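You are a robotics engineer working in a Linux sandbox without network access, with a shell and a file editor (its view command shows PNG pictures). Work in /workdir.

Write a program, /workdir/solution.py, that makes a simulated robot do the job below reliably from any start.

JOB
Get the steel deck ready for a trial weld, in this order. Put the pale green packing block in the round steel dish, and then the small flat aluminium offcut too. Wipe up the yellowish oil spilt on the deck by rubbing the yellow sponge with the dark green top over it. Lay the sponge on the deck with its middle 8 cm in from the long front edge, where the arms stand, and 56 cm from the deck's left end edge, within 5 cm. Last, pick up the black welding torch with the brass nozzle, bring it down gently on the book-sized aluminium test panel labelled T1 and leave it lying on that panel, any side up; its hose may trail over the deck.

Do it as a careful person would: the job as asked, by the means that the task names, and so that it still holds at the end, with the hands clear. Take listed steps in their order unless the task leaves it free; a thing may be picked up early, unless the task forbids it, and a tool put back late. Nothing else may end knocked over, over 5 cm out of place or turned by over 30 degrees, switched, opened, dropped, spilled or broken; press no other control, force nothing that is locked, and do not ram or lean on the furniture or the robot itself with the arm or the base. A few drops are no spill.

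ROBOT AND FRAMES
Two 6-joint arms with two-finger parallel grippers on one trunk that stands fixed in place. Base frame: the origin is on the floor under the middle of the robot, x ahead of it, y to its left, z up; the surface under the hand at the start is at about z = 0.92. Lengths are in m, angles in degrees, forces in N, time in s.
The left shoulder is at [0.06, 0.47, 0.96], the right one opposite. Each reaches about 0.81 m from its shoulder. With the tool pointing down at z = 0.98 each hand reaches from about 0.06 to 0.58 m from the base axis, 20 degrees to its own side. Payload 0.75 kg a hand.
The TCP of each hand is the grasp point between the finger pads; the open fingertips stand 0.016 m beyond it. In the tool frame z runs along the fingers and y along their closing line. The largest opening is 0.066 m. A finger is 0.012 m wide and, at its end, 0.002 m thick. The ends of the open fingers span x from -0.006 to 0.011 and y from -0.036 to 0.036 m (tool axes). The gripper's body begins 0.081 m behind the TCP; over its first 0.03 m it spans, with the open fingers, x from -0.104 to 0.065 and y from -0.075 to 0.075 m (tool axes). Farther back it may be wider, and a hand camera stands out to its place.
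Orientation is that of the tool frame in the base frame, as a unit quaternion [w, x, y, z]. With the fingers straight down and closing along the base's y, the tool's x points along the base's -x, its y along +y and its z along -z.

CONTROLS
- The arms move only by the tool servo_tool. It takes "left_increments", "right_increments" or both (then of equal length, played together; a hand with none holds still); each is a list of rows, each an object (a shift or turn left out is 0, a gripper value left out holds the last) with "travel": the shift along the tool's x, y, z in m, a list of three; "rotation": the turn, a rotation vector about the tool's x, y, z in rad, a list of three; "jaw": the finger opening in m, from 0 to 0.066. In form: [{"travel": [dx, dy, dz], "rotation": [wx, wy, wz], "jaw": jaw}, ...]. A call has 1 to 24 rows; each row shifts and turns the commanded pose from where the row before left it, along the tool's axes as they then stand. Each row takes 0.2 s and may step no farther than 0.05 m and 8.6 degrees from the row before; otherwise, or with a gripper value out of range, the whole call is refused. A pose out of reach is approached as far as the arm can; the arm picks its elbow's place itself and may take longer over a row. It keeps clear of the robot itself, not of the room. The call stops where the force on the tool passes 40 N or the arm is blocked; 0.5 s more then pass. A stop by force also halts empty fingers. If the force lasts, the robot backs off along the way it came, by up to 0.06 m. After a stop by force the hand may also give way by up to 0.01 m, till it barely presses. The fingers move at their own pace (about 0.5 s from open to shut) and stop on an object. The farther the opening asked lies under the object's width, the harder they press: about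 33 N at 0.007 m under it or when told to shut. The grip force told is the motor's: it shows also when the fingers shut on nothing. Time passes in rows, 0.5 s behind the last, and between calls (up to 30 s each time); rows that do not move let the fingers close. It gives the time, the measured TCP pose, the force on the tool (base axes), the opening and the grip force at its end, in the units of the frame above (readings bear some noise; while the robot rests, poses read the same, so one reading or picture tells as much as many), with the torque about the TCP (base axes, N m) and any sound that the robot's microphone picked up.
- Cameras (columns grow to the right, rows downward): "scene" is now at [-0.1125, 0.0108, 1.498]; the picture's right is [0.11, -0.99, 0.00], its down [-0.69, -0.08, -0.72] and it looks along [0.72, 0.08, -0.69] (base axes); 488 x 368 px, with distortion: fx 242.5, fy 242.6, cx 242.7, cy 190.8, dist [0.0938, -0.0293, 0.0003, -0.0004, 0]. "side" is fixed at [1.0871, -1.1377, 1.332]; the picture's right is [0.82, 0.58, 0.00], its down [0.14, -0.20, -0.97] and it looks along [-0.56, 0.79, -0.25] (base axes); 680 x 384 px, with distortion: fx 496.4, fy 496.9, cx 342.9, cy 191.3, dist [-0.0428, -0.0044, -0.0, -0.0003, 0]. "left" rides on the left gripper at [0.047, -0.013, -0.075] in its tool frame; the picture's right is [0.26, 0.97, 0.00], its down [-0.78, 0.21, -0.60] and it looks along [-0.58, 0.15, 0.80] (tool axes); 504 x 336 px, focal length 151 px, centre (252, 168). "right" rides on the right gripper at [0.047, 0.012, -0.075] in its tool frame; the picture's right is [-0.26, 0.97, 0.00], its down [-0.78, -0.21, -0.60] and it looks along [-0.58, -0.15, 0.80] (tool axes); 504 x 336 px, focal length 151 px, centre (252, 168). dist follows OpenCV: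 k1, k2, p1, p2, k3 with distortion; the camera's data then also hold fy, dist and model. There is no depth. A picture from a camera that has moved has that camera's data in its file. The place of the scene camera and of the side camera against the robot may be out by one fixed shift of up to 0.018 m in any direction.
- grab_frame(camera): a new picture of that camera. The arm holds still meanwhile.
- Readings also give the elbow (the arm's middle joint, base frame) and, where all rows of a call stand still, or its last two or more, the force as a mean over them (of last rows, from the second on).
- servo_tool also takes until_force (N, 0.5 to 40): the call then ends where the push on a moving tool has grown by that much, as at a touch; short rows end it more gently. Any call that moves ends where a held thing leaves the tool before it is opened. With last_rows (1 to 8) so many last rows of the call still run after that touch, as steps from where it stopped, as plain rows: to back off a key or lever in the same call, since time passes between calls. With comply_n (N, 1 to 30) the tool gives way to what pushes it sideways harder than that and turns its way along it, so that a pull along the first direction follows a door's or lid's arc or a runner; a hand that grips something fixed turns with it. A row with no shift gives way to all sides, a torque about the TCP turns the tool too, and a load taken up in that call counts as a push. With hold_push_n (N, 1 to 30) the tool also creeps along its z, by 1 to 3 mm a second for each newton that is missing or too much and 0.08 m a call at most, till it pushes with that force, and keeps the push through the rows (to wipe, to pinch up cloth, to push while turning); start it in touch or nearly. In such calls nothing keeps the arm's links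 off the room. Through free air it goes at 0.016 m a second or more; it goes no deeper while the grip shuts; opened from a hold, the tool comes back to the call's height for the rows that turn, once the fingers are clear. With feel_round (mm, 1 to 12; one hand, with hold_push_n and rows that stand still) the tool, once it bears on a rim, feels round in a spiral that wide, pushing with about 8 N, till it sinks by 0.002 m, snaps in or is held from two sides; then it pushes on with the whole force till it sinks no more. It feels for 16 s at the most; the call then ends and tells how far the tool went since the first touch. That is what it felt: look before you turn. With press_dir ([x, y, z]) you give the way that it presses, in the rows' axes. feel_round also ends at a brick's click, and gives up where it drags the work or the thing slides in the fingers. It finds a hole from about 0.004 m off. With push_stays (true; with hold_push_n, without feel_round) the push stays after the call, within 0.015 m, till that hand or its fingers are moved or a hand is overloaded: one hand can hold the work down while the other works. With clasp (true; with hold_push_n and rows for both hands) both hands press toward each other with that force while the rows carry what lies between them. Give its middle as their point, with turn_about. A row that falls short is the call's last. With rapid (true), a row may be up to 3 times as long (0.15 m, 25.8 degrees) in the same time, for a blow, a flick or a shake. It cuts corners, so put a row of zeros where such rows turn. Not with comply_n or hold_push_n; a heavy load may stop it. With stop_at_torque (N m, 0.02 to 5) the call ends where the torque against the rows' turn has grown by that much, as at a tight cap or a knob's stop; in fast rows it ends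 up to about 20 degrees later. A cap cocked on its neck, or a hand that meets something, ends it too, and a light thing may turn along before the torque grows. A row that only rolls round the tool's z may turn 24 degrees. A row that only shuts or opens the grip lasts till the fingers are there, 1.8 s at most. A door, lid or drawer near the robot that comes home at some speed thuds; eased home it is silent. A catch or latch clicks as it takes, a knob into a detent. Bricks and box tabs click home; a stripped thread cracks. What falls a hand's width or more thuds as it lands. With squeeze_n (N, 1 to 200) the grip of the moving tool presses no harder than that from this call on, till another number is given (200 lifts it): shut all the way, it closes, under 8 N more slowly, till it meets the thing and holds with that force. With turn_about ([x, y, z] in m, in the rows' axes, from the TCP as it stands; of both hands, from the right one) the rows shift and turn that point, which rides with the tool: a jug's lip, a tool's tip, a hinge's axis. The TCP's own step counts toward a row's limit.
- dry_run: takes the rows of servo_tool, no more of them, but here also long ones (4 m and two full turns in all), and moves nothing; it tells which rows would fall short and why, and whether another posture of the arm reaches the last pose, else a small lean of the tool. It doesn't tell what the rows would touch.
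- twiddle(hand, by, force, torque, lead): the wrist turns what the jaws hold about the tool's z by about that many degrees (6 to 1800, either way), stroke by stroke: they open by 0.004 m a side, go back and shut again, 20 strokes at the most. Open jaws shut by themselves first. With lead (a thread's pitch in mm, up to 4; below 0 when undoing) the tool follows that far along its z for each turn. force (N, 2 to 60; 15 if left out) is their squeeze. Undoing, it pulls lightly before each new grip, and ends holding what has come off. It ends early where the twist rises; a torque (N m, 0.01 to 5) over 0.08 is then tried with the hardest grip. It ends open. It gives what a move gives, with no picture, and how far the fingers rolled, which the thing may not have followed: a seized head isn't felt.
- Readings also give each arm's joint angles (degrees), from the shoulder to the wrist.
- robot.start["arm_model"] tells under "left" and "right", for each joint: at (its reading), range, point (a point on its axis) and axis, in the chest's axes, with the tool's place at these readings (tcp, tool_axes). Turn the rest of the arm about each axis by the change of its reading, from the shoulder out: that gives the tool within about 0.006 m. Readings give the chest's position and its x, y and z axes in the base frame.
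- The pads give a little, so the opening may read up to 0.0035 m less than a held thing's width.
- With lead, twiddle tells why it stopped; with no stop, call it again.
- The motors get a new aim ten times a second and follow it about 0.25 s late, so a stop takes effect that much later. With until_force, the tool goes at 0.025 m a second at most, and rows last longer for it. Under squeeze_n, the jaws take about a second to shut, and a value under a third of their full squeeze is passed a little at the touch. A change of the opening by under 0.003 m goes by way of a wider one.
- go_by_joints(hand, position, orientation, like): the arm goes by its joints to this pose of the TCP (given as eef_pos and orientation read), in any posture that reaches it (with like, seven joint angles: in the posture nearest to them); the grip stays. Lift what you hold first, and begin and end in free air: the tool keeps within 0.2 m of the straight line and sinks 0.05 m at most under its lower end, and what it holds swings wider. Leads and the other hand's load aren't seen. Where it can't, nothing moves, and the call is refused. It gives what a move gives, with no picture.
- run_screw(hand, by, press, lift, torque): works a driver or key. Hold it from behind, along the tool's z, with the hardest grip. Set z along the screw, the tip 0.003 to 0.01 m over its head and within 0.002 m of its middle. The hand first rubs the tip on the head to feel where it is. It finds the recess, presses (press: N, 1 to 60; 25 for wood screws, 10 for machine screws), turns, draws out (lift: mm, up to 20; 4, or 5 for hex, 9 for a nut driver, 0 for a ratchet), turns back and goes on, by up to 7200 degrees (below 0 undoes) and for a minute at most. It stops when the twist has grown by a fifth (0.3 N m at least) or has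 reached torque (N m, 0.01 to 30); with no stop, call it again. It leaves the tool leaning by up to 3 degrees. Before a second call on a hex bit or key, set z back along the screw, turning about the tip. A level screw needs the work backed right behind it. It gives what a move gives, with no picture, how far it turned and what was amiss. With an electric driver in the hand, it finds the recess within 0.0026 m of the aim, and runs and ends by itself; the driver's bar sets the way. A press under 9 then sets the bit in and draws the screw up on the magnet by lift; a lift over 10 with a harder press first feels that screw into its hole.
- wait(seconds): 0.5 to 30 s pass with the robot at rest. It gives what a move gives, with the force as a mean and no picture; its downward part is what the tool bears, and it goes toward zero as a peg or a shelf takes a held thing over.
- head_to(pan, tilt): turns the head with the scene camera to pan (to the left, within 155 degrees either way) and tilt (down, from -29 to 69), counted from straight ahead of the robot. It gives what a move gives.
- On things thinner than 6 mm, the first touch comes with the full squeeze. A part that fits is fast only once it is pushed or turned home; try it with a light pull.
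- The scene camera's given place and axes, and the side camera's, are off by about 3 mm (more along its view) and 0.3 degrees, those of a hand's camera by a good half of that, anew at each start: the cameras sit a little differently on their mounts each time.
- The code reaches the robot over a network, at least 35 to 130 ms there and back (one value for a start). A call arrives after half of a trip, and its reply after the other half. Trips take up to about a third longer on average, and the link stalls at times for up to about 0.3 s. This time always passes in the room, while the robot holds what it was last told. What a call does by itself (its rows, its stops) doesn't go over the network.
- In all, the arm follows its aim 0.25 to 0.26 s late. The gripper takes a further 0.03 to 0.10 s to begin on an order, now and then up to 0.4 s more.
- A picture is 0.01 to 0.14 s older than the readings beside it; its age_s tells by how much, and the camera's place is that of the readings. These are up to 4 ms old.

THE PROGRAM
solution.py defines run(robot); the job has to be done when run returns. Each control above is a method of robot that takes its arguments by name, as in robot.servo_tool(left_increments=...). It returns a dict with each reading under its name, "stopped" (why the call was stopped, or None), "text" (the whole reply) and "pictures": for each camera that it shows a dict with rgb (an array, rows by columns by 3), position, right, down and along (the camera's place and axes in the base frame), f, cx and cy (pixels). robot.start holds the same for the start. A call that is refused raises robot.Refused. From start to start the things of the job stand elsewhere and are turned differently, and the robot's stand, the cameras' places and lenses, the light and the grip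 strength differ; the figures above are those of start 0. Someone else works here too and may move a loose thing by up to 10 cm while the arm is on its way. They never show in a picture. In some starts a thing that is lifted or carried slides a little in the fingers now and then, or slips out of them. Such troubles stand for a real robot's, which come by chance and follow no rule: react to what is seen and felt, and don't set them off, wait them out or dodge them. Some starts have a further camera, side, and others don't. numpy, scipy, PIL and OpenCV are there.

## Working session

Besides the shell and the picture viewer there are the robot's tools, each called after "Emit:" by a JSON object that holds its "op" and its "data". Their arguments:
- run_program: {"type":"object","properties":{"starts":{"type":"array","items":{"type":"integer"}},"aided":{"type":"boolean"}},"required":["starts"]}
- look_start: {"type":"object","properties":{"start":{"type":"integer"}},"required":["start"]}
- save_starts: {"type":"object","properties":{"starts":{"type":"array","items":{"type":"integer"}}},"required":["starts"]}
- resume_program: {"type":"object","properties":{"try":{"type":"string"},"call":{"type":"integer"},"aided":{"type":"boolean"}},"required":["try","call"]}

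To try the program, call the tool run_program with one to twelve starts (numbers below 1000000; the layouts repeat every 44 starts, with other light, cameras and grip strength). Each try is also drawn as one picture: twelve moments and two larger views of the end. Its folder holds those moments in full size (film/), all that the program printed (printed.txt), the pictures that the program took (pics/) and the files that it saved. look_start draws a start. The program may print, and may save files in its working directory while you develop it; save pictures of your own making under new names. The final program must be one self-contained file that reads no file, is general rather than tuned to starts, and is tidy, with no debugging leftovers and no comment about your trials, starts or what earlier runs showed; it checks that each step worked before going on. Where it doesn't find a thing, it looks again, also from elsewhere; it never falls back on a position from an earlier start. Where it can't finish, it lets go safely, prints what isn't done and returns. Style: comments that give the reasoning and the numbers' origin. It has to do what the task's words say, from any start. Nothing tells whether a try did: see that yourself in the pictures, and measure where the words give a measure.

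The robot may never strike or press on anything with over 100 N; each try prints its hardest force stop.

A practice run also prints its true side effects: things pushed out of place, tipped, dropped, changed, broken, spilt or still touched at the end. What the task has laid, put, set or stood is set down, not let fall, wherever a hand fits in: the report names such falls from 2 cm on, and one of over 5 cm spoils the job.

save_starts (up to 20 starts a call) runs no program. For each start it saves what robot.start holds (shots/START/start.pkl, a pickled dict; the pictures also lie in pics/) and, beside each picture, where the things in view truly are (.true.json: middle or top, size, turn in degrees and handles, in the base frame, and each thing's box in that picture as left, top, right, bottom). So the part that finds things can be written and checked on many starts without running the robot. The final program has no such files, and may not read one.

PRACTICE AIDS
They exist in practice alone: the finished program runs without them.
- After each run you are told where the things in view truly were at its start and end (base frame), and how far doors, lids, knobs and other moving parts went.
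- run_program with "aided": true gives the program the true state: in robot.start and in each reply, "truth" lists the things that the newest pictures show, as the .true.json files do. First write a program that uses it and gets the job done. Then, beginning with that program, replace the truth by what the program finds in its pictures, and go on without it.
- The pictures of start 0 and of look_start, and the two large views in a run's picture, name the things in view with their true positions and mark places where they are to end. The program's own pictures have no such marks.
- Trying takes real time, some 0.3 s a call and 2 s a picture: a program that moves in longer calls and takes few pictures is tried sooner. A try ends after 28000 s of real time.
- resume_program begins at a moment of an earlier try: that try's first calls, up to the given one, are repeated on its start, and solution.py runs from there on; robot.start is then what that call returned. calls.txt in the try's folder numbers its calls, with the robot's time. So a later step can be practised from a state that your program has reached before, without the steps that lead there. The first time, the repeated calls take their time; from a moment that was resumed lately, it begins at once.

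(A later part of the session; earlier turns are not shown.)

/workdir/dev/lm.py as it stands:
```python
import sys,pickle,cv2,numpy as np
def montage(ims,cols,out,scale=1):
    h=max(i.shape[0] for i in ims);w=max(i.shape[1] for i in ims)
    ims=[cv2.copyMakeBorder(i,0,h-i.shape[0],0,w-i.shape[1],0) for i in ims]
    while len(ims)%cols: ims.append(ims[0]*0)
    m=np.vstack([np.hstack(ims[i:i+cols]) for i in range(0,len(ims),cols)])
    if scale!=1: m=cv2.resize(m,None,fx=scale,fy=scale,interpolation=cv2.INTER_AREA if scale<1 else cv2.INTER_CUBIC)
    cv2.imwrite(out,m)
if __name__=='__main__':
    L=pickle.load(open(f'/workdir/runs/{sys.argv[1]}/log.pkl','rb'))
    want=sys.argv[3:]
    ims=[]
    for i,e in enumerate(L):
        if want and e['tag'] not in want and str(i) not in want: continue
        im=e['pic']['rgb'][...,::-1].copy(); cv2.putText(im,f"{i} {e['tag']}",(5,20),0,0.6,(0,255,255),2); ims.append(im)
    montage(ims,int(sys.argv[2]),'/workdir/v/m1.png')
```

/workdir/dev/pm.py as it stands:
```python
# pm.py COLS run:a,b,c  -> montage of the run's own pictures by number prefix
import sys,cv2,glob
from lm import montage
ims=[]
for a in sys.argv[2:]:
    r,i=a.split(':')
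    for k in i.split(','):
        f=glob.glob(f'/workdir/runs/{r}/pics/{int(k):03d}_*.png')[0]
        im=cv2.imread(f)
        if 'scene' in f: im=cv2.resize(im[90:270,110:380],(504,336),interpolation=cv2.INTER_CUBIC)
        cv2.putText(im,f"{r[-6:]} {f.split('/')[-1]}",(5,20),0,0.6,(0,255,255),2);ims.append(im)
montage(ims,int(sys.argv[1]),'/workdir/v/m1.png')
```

View /workdir/v/m1.png

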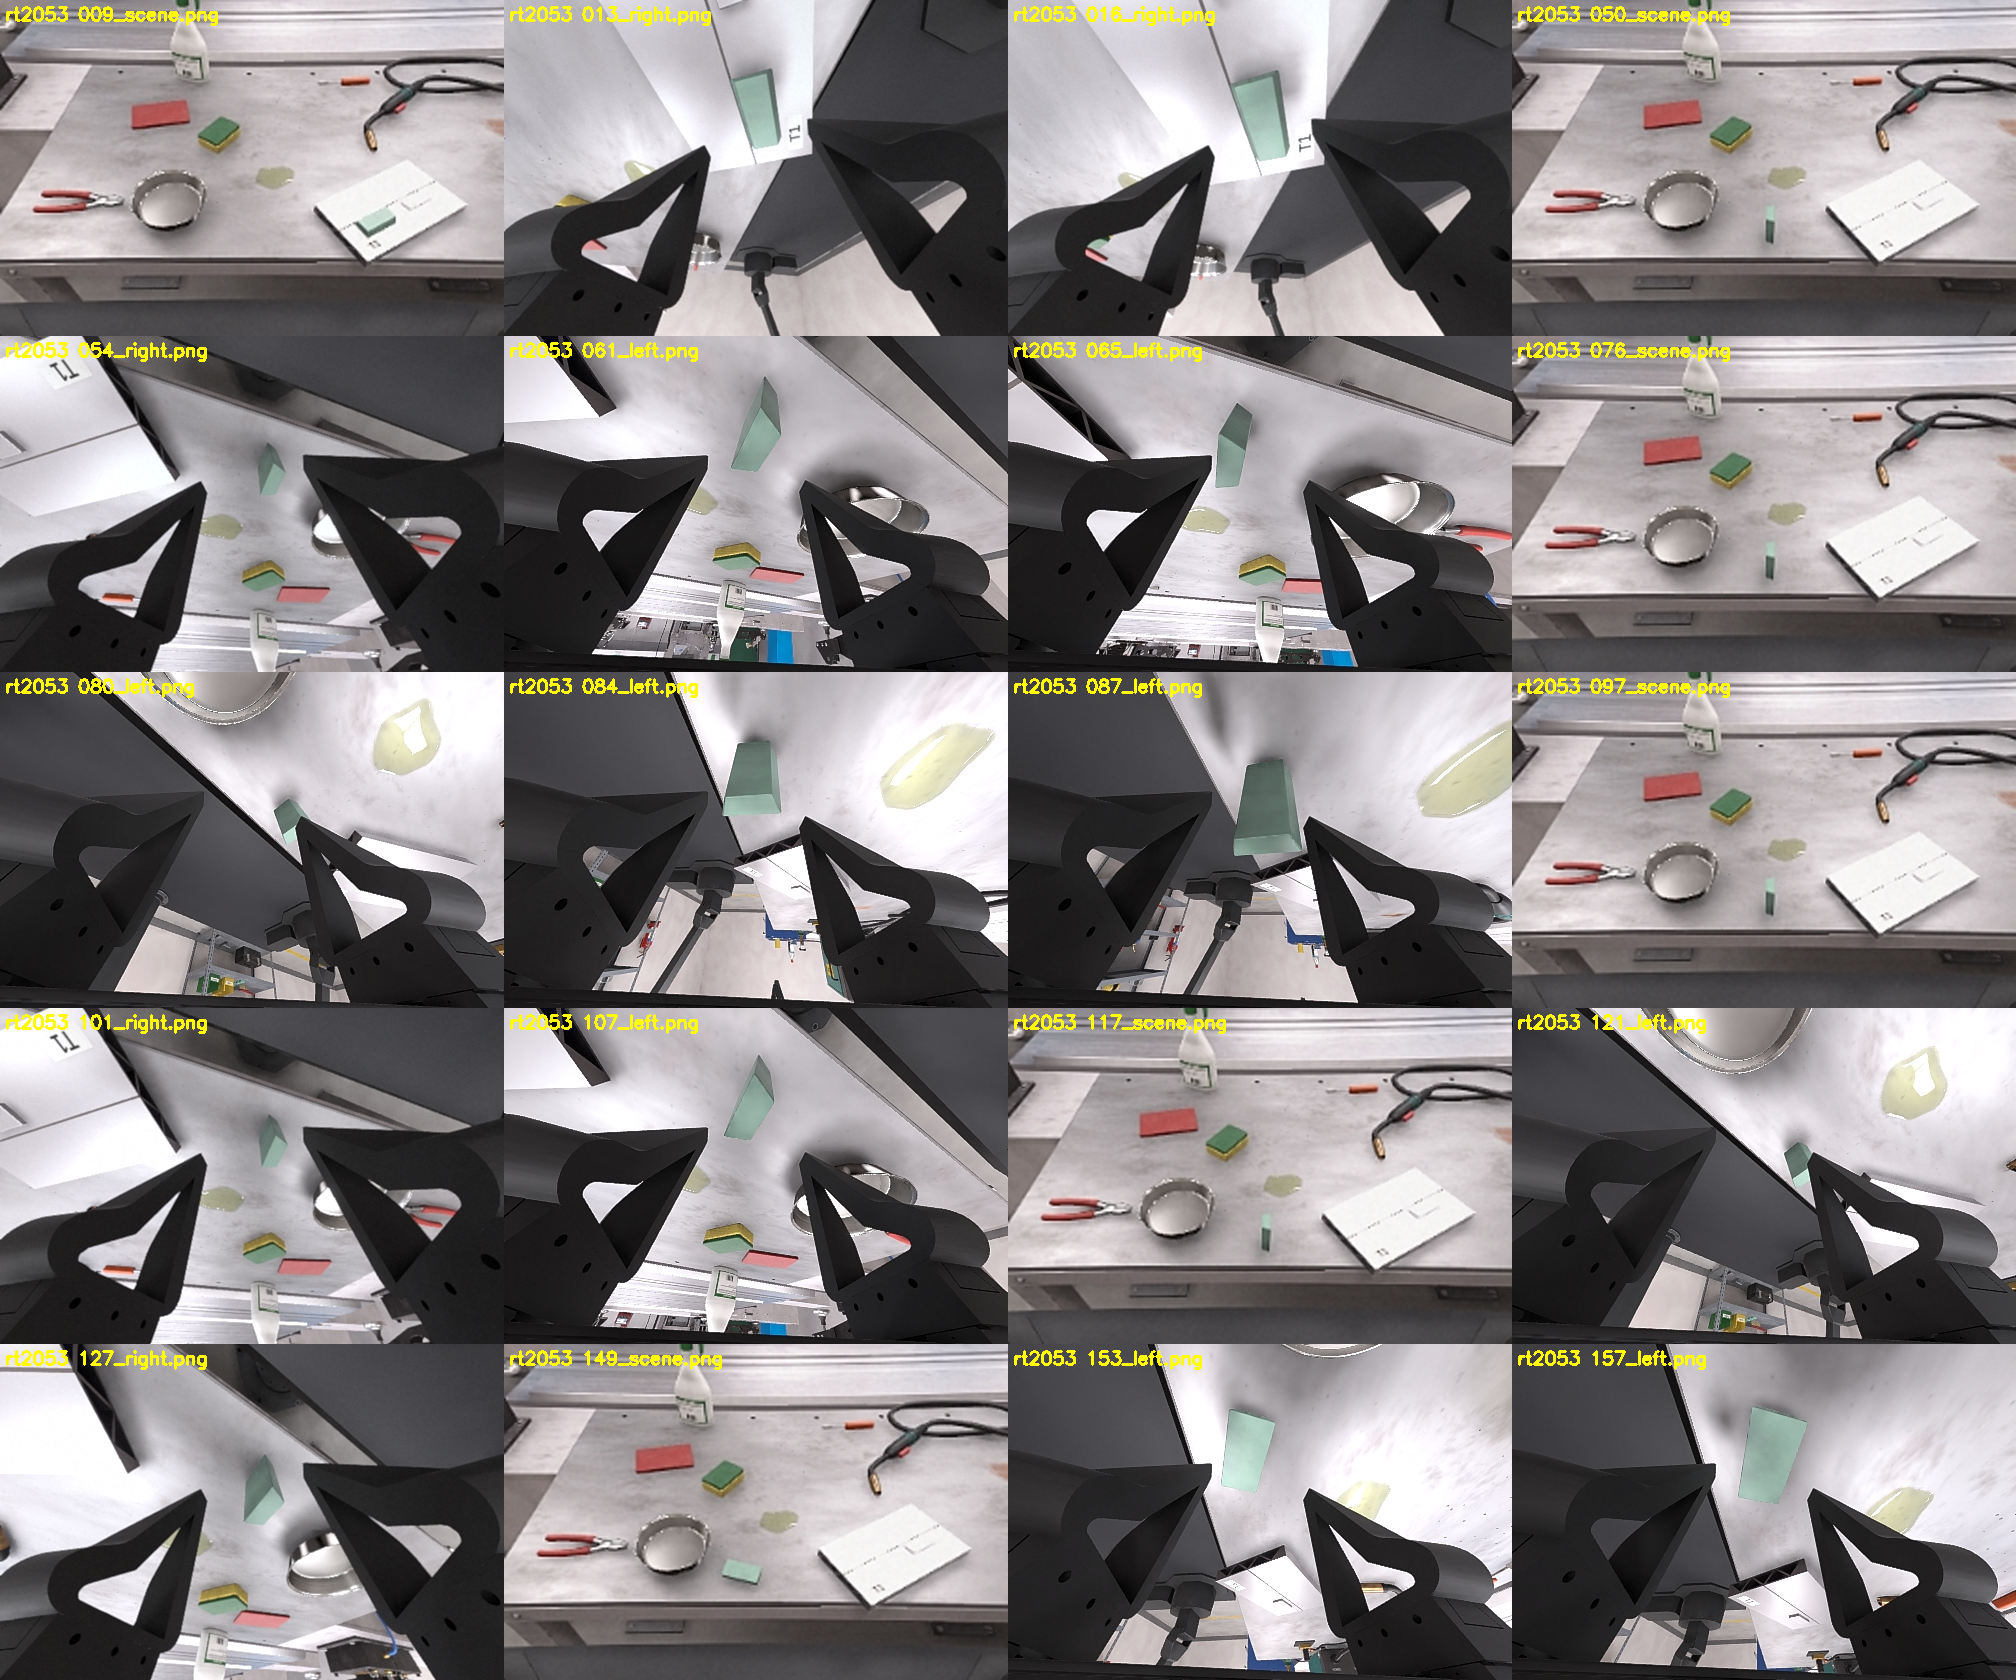

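```bash
cd /workdir && ls runs/033_start2031/pics/*.png | xargs -n1 basename | tr '\n' ' ' | sed 's/.png//g'; echo; ls runs/033_start2042/pics/*.png | xargs -n1 basename | tr '\n' ' '| sed 's/.png//g'; echo; ls runs/033_start2065/pics/*.png | xargs -n1 basename | tr '\n' ' '| sed 's/.png//g'; echo; grep -c wait runs/033_*/calls.txt; grep wait runs/033_*/calls.txt; cat src/p0_head.py src/p2_solid.py
```

```text
000_left 000_right 000_scene 000_side 007_scene 009_scene 013_right 015_right 039_scene 043_right 054_scene 058_right 069_scene 073_right 084_scene 088_right 105_scene 109_right 119_scene 123_right 133_scene 137_right 147_scene 150_right 166_scene 169_right 171_right 192_scene 195_right 197_right 219_scene 222_right 224_right 256_scene 259_left 262_left 280_left 295_left 299_scene 302_right 305_right 309_right 340_scene 343_left 347_left 363_left 379_left 384_scene 387_left 391_left 438_scene 464_scene 466_scene 469_right 472_right 508_scene 511_right 514_right 549_scene 
000_left 000_right 000_scene 000_side 007_scene 009_scene 013_right 016_right 027_scene 031_right 033_right 061_scene 065_left 076_scene 080_left 091_scene 095_right 106_scene 110_left 126_scene 130_left 140_scene 143_left 149_left 159_scene 162_left 172_scene 175_left 184_scene 187_left 191_left 201_scene 204_left 214_scene 217_left 227_scene 229_scene 232_right 235_right 239_right 242_right 245_right 263_scene 266_right 269_right 284_right 286_right 303_right 307_scene 310_left 314_left 359_scene 384_scene 387_right 391_right 433_scene 456_scene 458_scene 461_right 466_right 495_scene 498_right 501_right 533_scene 
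000_left 000_right 000_scene 000_side 007_scene 009_scene 013_right 016_right 050_scene 054_left 057_left 075_left 092_left 098_scene 102_right 106_right 109_right 140_scene 143_left 146_left 162_left 177_left 183_scene 186_left 191_left 236_scene 264_scene 266_scene 269_right 271_right 303_scene 306_right 311_right 349_scene 352_right 355_right 390_scene 393_right 395_right 429_scene 
runs/033_start2026/calls.txt:2
runs/033_start2031/calls.txt:0
runs/033_start2035/calls.txt:0
runs/033_start2038/calls.txt:1
runs/033_start2042/calls.txt:0
runs/033_start2045/calls.txt:4
runs/033_start2049/calls.txt:1
runs/033_start2053/calls.txt:3
runs/033_start2058/calls.txt:1
runs/033_start2065/calls.txt:0
runs/033_start2026/calls.txt:135 203.5 s wait
runs/033_start2026/calls.txt:166 243.8 s wait
runs/033_start2038/calls.txt:110 180.2 s wait
runs/033_start2045/calls.txt:171 258.6 s wait
runs/033_start2045/calls.txt:173 261.7 s wait
runs/033_start2045/calls.txt:176 265.4 s wait
runs/033_start2045/calls.txt:179 269.3 s wait
runs/033_start2049/calls.txt:180 252.5 s wait
runs/033_start2053/calls.txt:28 41.8 s wait
runs/033_start2053/calls.txt:266 419.0 s wait
runs/033_start2053/calls.txt:268 421.9 s wait
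runs/033_start2058/calls.txt:179 271.6 s wait
"""Gets the steel deck ready for a trial weld.

The head camera surveys the deck and says roughly where things are. The arm's
readings are some millimetres and degrees off, so every grasp is then aimed
with that hand's own camera, and every height is found by touch. Each step is
checked by eye or by the grip and is tried again from a new look if it failed.

Lengths are in m, forces in N, angles in rad unless a name says degrees.
"""
from collections import Counter, namedtuple
from functools import partial

import cv2
import numpy as np
from scipy.optimize import least_squares
from scipy.spatial.transform import Rotation

DECK_Z = 0.92
UP = np.array([0.0, 0.0, 1.0])
SIDES = ("left", "right")

# The robot, from its description and its arm model.
SHOULDER = {"left": np.array([0.06, 0.47, 0.96]), "right": np.array([0.06, -0.47, 0.96])}
WRIST_TO_TCP = 0.2
ARM_LENGTH = 0.606          # upper arm and forearm, about half of it each
# Near that stretch, friction reads as a force that stops the arm, so it works well short of it where it can.
EASY_STRETCH, TRAVEL_STRETCH, FULL_STRETCH = 0.515, 0.55, 0.572
JAW_OPEN = 0.066
TRAVEL_Z = DECK_Z + 0.13    # an empty hand at any lean clears all that lies within its reach
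TIP_BEYOND_TCP = 0.016

# The things' measured sizes: length, width, height.
PANEL_SIZE = (0.26, 0.15, 0.022)
BLOCK_SIZE = (0.072, 0.040, 0.016)
OFFCUT_SIZE = (0.060, 0.024, 0.006)
SPONGE_SIZE = (0.090, 0.060, 0.032)
PANEL_Z = DECK_Z + PANEL_SIZE[2]
DISH_RIM_RADIUS, DISH_RIM_Z = 0.073, DECK_Z + 0.042
DISH_FLOOR_RADIUS, DISH_FLOOR_Z = 0.065, DECK_Z + 0.014


class Setback(Exception):
    """A step went wrong in a way that a new look and another try may mend."""


# ---------------------------------------------------------------- geometry

def turn(vector):
    """Rotation matrix of a rotation vector."""
    return cv2.Rodrigues(np.asarray(vector, float))[0]


def heading(yaw):
    """Level unit vector at this yaw."""
    return np.array([np.cos(yaw), np.sin(yaw), 0.0])


def bearing(vector):
    return float(np.arctan2(vector[1], vector[0]))


def wrap(angle, period=2 * np.pi):
    return (angle + period / 2) % period - period / 2


def gap(a, b):
    """Level distance between two points."""
    return float(np.hypot(a[0] - b[0], a[1] - b[1]))


def at_height(point, z):
    return np.array([point[0], point[1], z])


def oblong(length, width, z=0.0, radius=0.0):
    """Outline of a level rectangle about the origin, with rounded corners if asked."""
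    points = []
    for quarter, (sx, sy) in enumerate(((1, 1), (-1, 1), (-1, -1), (1, -1))):
        corner = np.array([sx * (length / 2 - radius), sy * (width / 2 - radius), z])
        steps = np.linspace(0, 1, 4) if radius else [0.0]
        points += [corner + radius * heading((quarter + s) * np.pi / 2) for s in steps]
    return np.array(points)


def box(size):
    """Corners of a box that stands on the origin."""
    return np.vstack([oblong(*size[:2]), oblong(*size)])


def lattice(xs, ys, zs=(0.0,)):
    return np.array([(x, y, z) for x in xs for y in ys for z in zs], float)


class Pose:
    """Where a thing lies: the middle of its foot, the yaw of its long axis, and its size as it lies."""

    def __init__(self, point, yaw=0.0, size=None):
        self.point = np.array(point, float)
        self.yaw = float(yaw)
        self.size = size

    def place(self, local):
        return np.asarray(local) @ turn(self.yaw * UP).T + self.point

    def local(self, points):
        return (np.asarray(points) - self.point) @ turn(self.yaw * UP)

    def toward(self, yaw):
        """The same pose of a thing whose ends are alike, with the one of its two yaws that is nearer to this."""
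        return Pose(self.point, yaw + wrap(self.yaw - yaw, np.pi), self.size)

    def inside(self, points):
        """How far inside its outline points lie, seen from above; negative outside."""
        return (np.array(self.size[:2]) / 2 - np.abs(self.local(points)[..., :2])).min(-1)


# ---------------------------------------------------------------- the block and the sponge

# How far a hand's lean (about x and y) and height may be from what is believed.
HAND_DOUBT = np.array([0.045, 0.045, 0.004])

BLOCK_SHAPE = np.vstack([oblong(*BLOCK_SIZE[:2]), oblong(BLOCK_SIZE[0], 0.028, BLOCK_SIZE[2])])     # its sides lean inward
FOAM_HEIGHT = 0.025             # the rest of the sponge is its green layer
SPONGE_ON_SIDE = (SPONGE_SIZE[0], SPONGE_SIZE[2], 0.066)        # it bears 3 mm outside what shows of its sides
BLOCK_LEANING = (0.06, BLOCK_SIZE[1], 0.04)                     # with one end on the dish's rim


def sponge_slice(bottom, top, quarters):
    """A layer of the sponge once it is rolled by so many quarter turns. At -1 the green faces its left."""
    points = np.vstack([oblong(*SPONGE_SIZE[:2], z - SPONGE_SIZE[2] / 2, 0.007) for z in (bottom, top)])
    return points @ turn([quarters * np.pi / 2, 0, 0]).T + (SPONGE_ON_SIDE if quarters % 2 else SPONGE_SIZE)[2] / 2 * UP


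def coloured_patches(view):
    """What may be the block or the sponge: (name, its green patch, the yellow foam that borders on that).

    Against the deck, the block is about half as much yellower as it is greener,
    the sponge's top 0.8 times as much, and the torch's teal rings hardly at all.
    At a grazing angle the sponge's top pales to the block's tint; its foam still tells.
    """
    least = 8 if view.tcp is None else 40
    shade = np.maximum(view.value, 0.3)             # divided by this, colours are alike in light and shade
    greenness = view.green / shade * ~view.hidden
    yellow = (view.yellow / shade > 0.28) & (greenness < 0.065) & (view.green > -0.6 * view.yellow) & ~view.hidden
    foams, blank = blobs(yellow, least // 2), np.zeros_like(yellow)
    for patch in blobs(greenness > 0.065, least):
        strong = patch & (view.green >= np.median(view.green[patch]))
        tint = np.median(view.yellow[strong]) / np.median(view.green[strong])
        depth, near = np.median(greenness[strong]), grow(patch, 2)
        foam = np.any([blank] + [foam for foam in foams if (foam & near).any()], axis=0)
        # A little under half the colour's strength marks the outline however soft the picture is.
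        for core in blobs(patch & (greenness > 0.4 * np.median(greenness[patch])), least)[:1]:
            if 0.2 < tint < 0.66 and 0.08 < depth < 0.27 and foam.sum() < 0.25 * patch.sum():
                # A lamp's glare may wash out its top, and leave only its sides in colour.
                yield "block", core | filled_hull(core.shape, np.argwhere(core)[:, ::-1]) & grow(view.glare, 1), blank
            elif 0.2 < tint and (foam.any() or 0.55 < tint < 1.3 and depth > 0.16):
                yield "sponge", core, foam
    for foam in foams:
        if foam.sum() > 8 * least:
            yield "sponge", blank, foam


def outline_of(view, patch):
    """Pixels round a patch, without those where the robot or the picture's frame cuts it."""
    fine = cv2.resize(blur(patch.astype(np.float32), 0.7), None, fx=3, fy=3) > 0.5
    contours, _ = cv2.findContours(fine.astype(np.uint8), cv2.RETR_EXTERNAL, cv2.CHAIN_APPROX_NONE)
    if not contours:
        return np.zeros((0, 2))
    pixels = (max(contours, key=len)[::3, 0] + 0.5) / 3 - 0.5
    cut = grow(view.hidden, 2)
    cut[:2] = cut[-2:] = cut[:, :2] = cut[:, -2:] = True
    index = np.rint(pixels).astype(int)
    return pixels[~cut[index[:, 1], index[:, 0]]]


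def hull_distance(corners, pixels):
    """How far each pixel lies outside (positive) the convex outline of the corners."""
    hull = corners[cv2.convexHull(corners.astype(np.float32), returnPoints=False)[:, 0]]
    sides = np.roll(hull, -1, 0) - hull
    normals = sides[:, ::-1] * (1, -1) / (np.linalg.norm(sides, axis=1, keepdims=True) + 1e-9)
    return (pixels @ normals.T - (hull * normals).sum(1)).max(1)


def overlap(view, corners, patch):
    """The share that a patch and the convex outline of these pixels have in common."""
    drawn = filled_hull(patch.shape, corners) & ~view.hidden
    return (drawn & patch).sum() / (drawn | patch).sum()


def fit_shape(view, parts, size, z):
    """Fits a thing that stands at height z. Its parts are pairs of a patch and the convex shape that makes it.

    Seen from a hand, the known size and the perspective also tell how the hand
    truly leans and how high it is. Returns a score (the overlap of shapes and
    patches, less a toll on an unlikely error), the pose and that error of the hand.
    """
    patches, shapes = zip(*parts)
    outlines = [outline_of(view, patch) for patch in patches]
    if min(map(len, outlines)) < 8:
        return 0.0, None, None
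    middle = view.on_level(np.argwhere(patches[0]).mean(0)[::-1], z + shapes[0][:, 2].mean())
    # Neighbouring outline pixels err together, so they count as about 40 findings.
    weight = min(1.0, np.sqrt(40 / sum(map(len, outlines)))) / 0.6
    free = 3 if view.tcp is None else 6

    def corners(q):
        return [view.project(Pose((q[0], q[1], z), q[2]).place(shape), q[3:] if len(q) > 3 else None) for shape in shapes]

    def misfit(q):
        off = np.hstack(list(map(hull_distance, corners(q), outlines)))
        return np.r_[weight * off / (1 + (off / 1.5) ** 2) ** 0.25, q[3:] / HAND_DOUBT[:len(q) - 3]]

    scale = np.r_[0.002, 0.002, 0.05, HAND_DOUBT / 3]
    lopsided = size in (SPONGE_ON_SIDE, BLOCK_LEANING)
    fits = [least_squares(misfit, (middle[0], middle[1], yaw), x_scale=scale[:3], max_nfev=15)
            for yaw in np.arange(8 if lopsided else 4) * np.pi / 4]
    # A hand's lean can make the wrong way round look best at first, so the runner-up is followed too.
    fits = [least_squares(misfit, np.r_[fit.x, np.zeros(free - 3)], x_scale=scale[:free], max_nfev=30)
            for fit in sorted(fits, key=lambda fit: fit.cost)[:1 if view.tcp is None else 3]]
    q = min(fits, key=lambda fit: fit.cost).x
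    error = np.r_[q[3:], np.zeros(6 - free)]
    score = np.mean([overlap(view, drawn, patch) for drawn, patch in zip(corners(q), patches)])
    return score - 0.01 * ((error / HAND_DOUBT) ** 2).sum(), Pose((q[0], q[1], z), q[2], size), error


def best_fit(view, options, z, near, reach):
    """The best of some (parts, size) options that lie within reach of a point: (score, pose, hand error)."""
    best = (0.0, None, None)
    for parts, size in options:
        if best[0] < 0.93 and gap(view.on_level(np.argwhere(parts[0][0]).mean(0)[::-1], z + size[2] / 2), near) < reach:
            best = max(best, fit_shape(view, parts, size, z), key=lambda fit: fit[0])
    return best


def find_block(view, z, near, reach, dish=None):
    patches = [patch for name, patch, _ in coloured_patches(view) if name == "block"]
    parts = [(patch, BLOCK_SHAPE) for patch in patches]
    if z == DISH_FLOOR_Z:
        # The dish may mirror the block's colour, but far more dimly than its lit faces, or its top alone, show it.
        cores = [blobs(patch & (view.green > 0.5 * np.percentile(view.green[patch], 95)), 1)[0] for patch in patches]
        parts += [(core, shape) for core in cores for shape in (BLOCK_SHAPE, BLOCK_SHAPE[4:])]
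    best = best_fit(view, [([part], BLOCK_SIZE) for part in parts], z, near, reach)
    if z == DECK_Z and dish is not None and best[0] < 0.75:
        # After a fall it may lean on the rim, which lifts one end by 40 degrees.
        tipped = (BLOCK_SHAPE - BLOCK_SIZE[2] / 2 * UP) @ turn([0, 0.7, 0]).T
        options = [([(patch, tipped - tipped[:, 2].min() * UP)], BLOCK_LEANING) for patch in patches]
        best = max(best, best_fit(view, options, z, dish.point, DISH_RIM_RADIUS + 0.05), key=lambda fit: fit[0])
    return best


def find_sponge(view, z, near, reach):
    """Fits its whole outline, and that of the layer that faces the camera.

    After a fall it may lie any way up, and being soft it may even stay balanced on a long edge.
    """
    options = []
    for name, green, foam in coloured_patches(view):
        if name != "sponge":
            continue
        whole = ~grow(~grow(green | foam, 2), 2)
        layers = {"green": (green, FOAM_HEIGHT, SPONGE_SIZE[2]), "foam": (foam, 0.0, FOAM_HEIGHT)}
        for quarters, layer in ((0, "green"), (-1, "green"), (-1, "foam"), (2, "foam"), (-0.74, "green"), (-1.26, "foam")):
            patch, bottom, top = layers[layer]
            parts = [(whole, sponge_slice(0.0, SPONGE_SIZE[2], quarters)), (patch, sponge_slice(bottom, top, quarters))]
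            options.append((parts, SPONGE_ON_SIDE if quarters % 2 else SPONGE_SIZE))
    return best_fit(view, options, z, near, reach)
```

```bash
cd /workdir && cat src/p7_plan.py src/p1_view.py
```

```text
# ---------------------------------------------------------------- choosing grips and places

# How a thing is taken: the opening beforehand, the share of its width that the
# fingers are told to close to, their force, how far their tips stay above the
# ground, the range of pitch and the most roll in degrees, and the places along it.
Hold = namedtuple("Hold", "jaw shut_to squeeze tip_rise pitches roll offsets")
HOLDS = {
    # Only at their very foot do the block's sloping sides give a hold, and a hard squeeze shoots it out.
    "block": Hold(0.058, 0.0, 8, 0.0, (0, 45), 0, (0.0,)),
    # A rolled hand would pass over the 6 mm offcut with one fingertip.
    "offcut": Hold(0.056, 0.0, 200, 0.0, (0, 45), 5, (0.0,)),
    # Squashed to 0.58 the foam pushes back with 8 N. The tips must not scrape when wiping.
    # It is as wide as the opening: well pitched fingers slide on, while steep or rolled ones tip it over.
    "sponge": Hold(JAW_OPEN, 0.58, 200, 0.009, (35, 55), 5, (0.0, -0.01, -0.02, -0.028)),
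    "nozzle": Hold(0.05, 0.0, 200, 0.0, (0, 45), 15, (0.012,)),
    # The trigger ends 30 mm ahead of the rings; a finger pitched further would press it.
    "torch": Hold(JAW_OPEN, 0.0, 200, 0.0, (0, 15), 20, (RINGS_AT[0],)),
    # Shut fingers that press on a thing from above.
    "top": Hold(0.0, 0.0, 200, 0.0, (0, 45), 0, (0.0,)),
}

# The gripper's body in tool axes, from the robot's description with 5 mm to spare.
BODY = np.vstack([lattice(np.linspace(-0.109, 0.07, 8), np.linspace(-0.08, 0.08, 7), (-0.076,)),
                  lattice((0.07,), np.linspace(-0.08, 0.08, 7), (-0.105, -0.135))])
# A finger is a wedge: points on its back, with y counted from its pad.
FINGER_BACK = np.array([(x, y, z) for y, z in ((0.002, 0.016), (0.012, 0.0), (0.025, -0.024), (0.04, -0.055))
                        for x in (-0.007, 0.009)])


def heights(things, points):
    """The height of what stands under each point. The one thing without a size is the round dish."""
    top = np.full(np.shape(points)[:-1], DECK_Z)
    for thing in things:
        if thing.size is None:
            radius = np.linalg.norm((points - thing.point)[..., :2], axis=-1)
            z = np.interp(radius, (DISH_FLOOR_RADIUS, DISH_RIM_RADIUS, DISH_RIM_RADIUS + 0.006),
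                          (DISH_FLOOR_Z, DISH_RIM_Z, DISH_RIM_Z), right=DECK_Z)
        else:
            z = np.where(thing.inside(points) > -0.003, thing.point[2] + thing.size[2], DECK_Z)
        top = np.maximum(top, z)
    return top


def excess(amount, unit):
    """A cost that is nothing up to zero, and grows from there with the square."""
    return (np.maximum(amount, 0.0) / unit) ** 2


def footprint(size, margin=0.0):
    return lattice(np.linspace(-1, 1, 7) * (size[0] / 2 + margin), np.linspace(-1, 1, 5) * (size[1] / 2 + margin))


def facing(side, pose):
    """The pose of a thing whose ends are alike, with the yaw that points away from this shoulder."""
    return pose.toward(bearing(pose.point - SHOULDER[side]))


class Grip:
    """How a hand stands to a thing. Kept from pick to place, it sets the thing down level."""

    def __init__(self, name, side, pitch, roll=0.0, offset=0.0):
        self.name, self.side, self.hold = name, side, HOLDS[name]
        self.pitch, self.roll, self.offset = pitch, roll, offset

    def fingers(self, jaw):
        return np.vstack([(FINGER_BACK + (0, jaw / 2, 0)) * (1, sign, 1) for sign in (1, -1)])

    def axes(self, yaw):
        return tool_axes(yaw, self.pitch, self.roll)

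    def point(self, pose, jaw):
        """The TCP that puts the fingertips at their height over the thing's foot, and neither below it."""
        axes = self.axes(0.0)
        lower_tip = -(self.fingers(jaw) @ axes[2]).min()
        return pose.place((self.offset, 0.0, max(lower_tip, TIP_BEYOND_TCP + self.hold.tip_rise)))

    def squared(self):
        """The grip once the thing is lifted: flat sides turn square to the pads."""
        return self.leant(0.0, -self.roll)

    def leant(self, pitch, roll=0.0):
        return Grip(self.name, self.side, self.pitch + pitch, self.roll + roll, self.offset)

    def strain(self, spots, yaw, things, size=None):
        """How awkward it is to take a thing at these spots, or to put one of this size there.

        About 1 is easy; infinite is out of reach or would run into something.
        """
        jaw = self.hold.jaw if size is None else min(size[1] + 0.008, JAW_OPEN)
        axes, frame = self.axes(yaw), Pose(np.zeros(3), yaw)
        tcp = self.point(frame, jaw)
        bulk = np.vstack([BODY, self.fingers(jaw)]) @ axes.T + tcp
        if size is not None:
            bulk = np.vstack([bulk, frame.place(footprint(size))])
        spots = np.atleast_2d(spots)
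        span, bend = stretch(self.side, spots + tcp, axes), wrist_bend(self.side, spots + tcp, axes)
        outward = spots - SHOULDER[self.side]
        twist = np.abs(wrap(yaw - np.arctan2(outward[:, 1], outward[:, 0])))
        # With the fingers in line with the forearm, the wrist flips over and runs into its end stops.
        reached = (span < FULL_STRETCH) & (bend > 0.17) & (twist < 2.6)
        clash = np.full(len(spots), np.inf)
        if reached.any():
            bulk = spots[reached, None] + bulk
            clash[reached] = (heights(things, bulk) - bulk[..., 2]).max(1)
        cost = ((self.pitch / 0.45) ** 2 + 2 * abs(self.roll) / np.radians(max(self.hold.roll, 5)) + 60 * max(-self.offset, 0)
                + excess(span - EASY_STRETCH, 0.03) + excess(0.35 - bend, 0.1) + 0.2 * twist ** 2 + np.maximum(clash, 0) / 0.005)
        return np.where(clash < 0.01, cost, np.inf)


def grips_for(name, pose, things):
    """Ways to take a thing, easiest first: (strain, grip, the pose with the hand's yaw).

    Of each hand and pitch, only the plain grip and the easiest rolled or shifted one are kept.
    """
    hold, ways = HOLDS[name], {}
    for side in SIDES:
        if gap(pose.point, SHOULDER[side]) > FULL_STRETCH + WRIST_TO_TCP + 0.03:
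            continue
        faced = pose if name in ("torch", "nozzle") else facing(side, pose)
        for pitch, roll, offset in lattice(np.arange(hold.pitches[0], hold.pitches[1] + 1, 5),
                                           np.arange(-hold.roll, hold.roll + 1, 5), hold.offsets):
            grip = Grip(name, side, np.radians(pitch), np.radians(roll), offset)
            strain, kind = float(grip.strain(faced.point, faced.yaw, things)[0]), (side, pitch, roll != 0 or offset < 0)
            if strain < ways.get(kind, [np.inf])[0]:
                ways[kind] = (strain, grip, faced)
    return sorted(ways.values(), key=lambda way: way[0])


def easiest(grip, size, places, things):
    """Of some (spots, yaw, drawbacks) places, the one where a thing of this size is put most easily: (cost, pose)."""
    best = (np.inf, None)
    for spots, yaw, drawbacks in places:
        costs = drawbacks + grip.strain(spots, yaw, things, size)
        if costs.min() < best[0]:
            best = (costs.min(), Pose(np.atleast_2d(spots)[costs.argmin()], yaw, size))
    return best


def wipe_path(grip, size, oil, things):
    """Poses of the sponge that take it over all of the oil: (cost, poses)."""
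    middle = (oil.min(0) + oil.max(0)) / 2
    best = (np.inf, None)
    for yaw in bearing(middle - SHOULDER[grip.side]) + np.radians(np.arange(-90, 91, 15)):
        frame = Pose(middle, yaw)
        # The sponge's ends go 18 mm past the oil, for what the cameras and the
        # arm are off. The strokes go sideways till its middle is at the oil's edge.
        half = np.abs(frame.local(oil)).max(0)
        along, across = max(half[0] + 0.018 - size[0] / 2, 0.008), max(half[1], 0.025)
        turns = [(0, 0), (0, 1), (0, -1), (1, -1), (1, 1), (-1, 1), (-1, -1), (1, -1), (1, 1), (0, 1), (0, -1),
                 (-1, -1), (-1, 1), (0, 0)]
        shares = np.linspace(1, 0, 6)
        cost, poses = 0.0, []
        for u, v in turns:
            # A stroke is cut short where it would leave the reach or meet something.
            spots = frame.place(shares[:, None] * (u * along, v * across, 0.0))
            strain = grip.strain(spots, yaw, things, size) + 10 * (1 - shares)
            cost += strain.min() / len(turns)
            poses.append(Pose(spots[strain.argmin()], yaw, size))
        if cost < best[0]:
            best = (cost, poses)
    return best


# ---------------------------------------------------------------- pictures

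def blur(image, sigma):
    return cv2.GaussianBlur(image, (0, 0), sigma)


def grow(mask, pixels):
    disc = cv2.getStructuringElement(cv2.MORPH_ELLIPSE, (2 * pixels + 1, 2 * pixels + 1))
    return cv2.dilate(mask.astype(np.uint8), disc) > 0


def filled_hull(shape, pixels):
    """A mask of the convex outline of some (column, row) pairs."""
    mask = np.zeros(shape, np.uint8)
    hull = cv2.convexHull(np.clip(np.rint(pixels * 8), -80000, 80000).astype(np.int32))
    cv2.fillConvexPoly(mask, hull, 1, shift=3)
    return mask > 0


def blobs(mask, least):
    """The connected parts of a mask that have at least so many pixels, largest first."""
    count, labels, stats, _ = cv2.connectedComponentsWithStats(mask.astype(np.uint8))
    order = sorted(range(1, count), key=lambda i: -stats[i, cv2.CC_STAT_AREA])
    return [labels == i for i in order if stats[i, cv2.CC_STAT_AREA] >= least]


def sample(image, pixels):
    """Bilinear values at an array of (column, row) pairs; zero outside the image."""
    flat = np.asarray(pixels, np.float32).reshape(-1, 2)
    columns = 1024                              # remap takes maps of limited height only
    padded = np.resize(flat, (-(-len(flat) // columns), columns, 2))
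    values = cv2.remap(image, padded, None, cv2.INTER_LINEAR)
    values = values.reshape((-1,) + image.shape[2:])[:len(flat)]
    return values.reshape(np.shape(pixels)[:-1] + image.shape[2:])


class View:
    """A picture with its camera, in colours that are measured against the grey deck."""

    def __init__(self, picture):
        self.rgb = np.asarray(picture["rgb"], np.float32)
        self.eye = np.array(picture["position"], float)
        self.axes = np.array([picture["right"], picture["down"], picture["along"]], float)
        self.focal = np.array([picture["f"], picture.get("fy", picture["f"])], float)
        self.centre = np.array([picture["cx"], picture["cy"]]) - 0.5    # to pixel indices
        self.dist = np.array(picture.get("dist", np.zeros(5)), float)
        self.hidden = np.zeros(self.rgb.shape[:2], bool)
        self.tcp = None                         # a hand's camera: the point it errs about

    def balance(self):
        """Takes out exposure and colour cast; most of what is lit near the robot is bare metal."""
        x, y = np.meshgrid(np.arange(0.25, 0.8, 0.005), np.arange(-0.6, 0.6, 0.005))
        pixels, seen = self.look_up(np.stack([x, y, np.full_like(x, DECK_Z)], -1))
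        colours = sample(self.rgb, pixels[seen]) if seen.sum() > 50 else self.rgb[~self.hidden]
        lit = colours[(colours.max(1) > 80) & (colours.max(1) < 245)]
        lit = lit if len(lit) > 50 else colours + 1
        white = np.median(lit / lit[:, 1:2], axis=0) * np.median(lit[:, 1])
        red, green, blue = np.moveaxis(blur(self.rgb, 0.7) / white.astype(np.float32), 2, 0)
        self.glare = (self.rgb.max(2) >= 250) & (self.rgb.min(2) >= 185)     # nearly white, so its tint is false
        self.light = (self.rgb / white.astype(np.float32)).mean(2)
        self.value = np.maximum(np.maximum(red, green), blue)
        self.green = (green - red) * ~self.glare
        self.yellow = (green - blue) * ~self.glare
        return self

    def nudged(self, error):
        """Eye and axes once the hand is leant about x and y through its TCP and raised."""
        lean = turn([error[0], error[1], 0.0])
        return self.tcp + lean @ (self.eye - self.tcp) + error[2] * UP, self.axes @ lean.T

    def project(self, points, error=None):
        eye, axes = (self.eye, self.axes) if error is None else self.nudged(error)
        local = (np.asarray(points) - eye) @ axes.T
        flat = local[..., :2] / np.maximum(local[..., 2:], 1e-3)
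        if self.dist.any():
            # The tangential terms come to under a fifth of a pixel. The polynomial
            # folds back far outside the picture, hence the cap on the radius.
            r2 = np.minimum((flat ** 2).sum(-1, keepdims=True), 2.2)
            flat = flat * (1 + self.dist[0] * r2 + self.dist[1] * r2 ** 2 + self.dist[4] * r2 ** 3)
        return flat * self.focal + self.centre

    def look_up(self, points, error=None):
        """The points' pixels, and which of them are in the picture and not behind the robot."""
        pixels = self.project(points, error)
        rows, columns = self.hidden.shape
        seen = (pixels >= 1).all(-1) & (pixels <= (columns - 2, rows - 2)).all(-1)
        index = np.where(seen[..., None], np.rint(pixels), 0).astype(int)
        return pixels, seen & ~self.hidden[index[..., 1], index[..., 0]]

    def rays(self, pixels):
        flat = (np.asarray(pixels, float) - self.centre) / self.focal
        if self.dist.any():
            flat = cv2.undistortPoints(flat.reshape(-1, 1, 2), np.eye(3), self.dist).reshape(flat.shape)
        return flat @ self.axes[:2] + self.axes[2]

    def on_level(self, pixels, z):
        """Where the pixels' rays meet the level at height z; far away if they don't."""
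        rays = self.rays(pixels)
        return self.eye + rays * (z - self.eye[2]) / np.minimum(rays[..., 2:], -1e-3)

    def hide(self, points, margin):
        """Marks the convex outline of these points as not showing the deck."""
        points = np.asarray(points)
        points = points[(points - self.eye) @ self.axes[2] > 0.005]
        if len(points) >= 3:
            self.hidden |= grow(filled_hull(self.hidden.shape, self.project(points)), margin)


class Map:
    """A view's level at some height, seen from straight above on a regular grid."""

    def __init__(self, view, middle, half, cell):
        self.cell = cell
        self.origin = np.array(middle, float) - (half[0], half[1], 0.0)
        rows, columns = np.indices((int(2 * half[0] / cell) + 1, int(2 * half[1] / cell) + 1))
        self.points = self.origin + cell * np.stack([rows, columns, 0 * rows], -1)
        pixels, self.seen = view.look_up(self.points)
        self.pixels = pixels.astype(np.float32)

    def of(self, image):
        return cv2.remap(image, self.pixels, None, cv2.INTER_LINEAR, borderMode=cv2.BORDER_REPLICATE)

    def cells(self, points):
        """(column, row) pairs of points, as sample takes them."""
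        return ((np.asarray(points) - self.origin) / self.cell)[..., 1::-1]


# A finger's bulk in tool axes, y counted outward from its pad; fitted round its outline in the picture.
FINGER_BULK = np.array([(x, y, z) for z, xs, ys in ((0.017, (-0.007, 0.008), (0.0, 0.004)),
                                                    (-0.03, (-0.012, 0.016), (0.0, 0.042)),
                                                    (-0.06, (-0.022, 0.021), (0.0, 0.07)))
                        for x in xs for y in ys])


def finger_bulks(jaw):
    return [(FINGER_BULK + (0, jaw / 2, 0)) * (1, sign, 1) for sign in (1, -1)]
```

```bash
cd /workdir/dev && python3 pm.py 4 033_start2031:15,39,43,58,109,123,150,166,169,171,192,195 033_start2042:33,61,65,80,95,143,149,187,191,217,227,229 && cp ../v/m1.png ../v/m2.png && python3 pm.py 4 033_start2065:264,266,269,271,303,306,311,349,352,355,390,393,395,429
```

```text
(no output)
```

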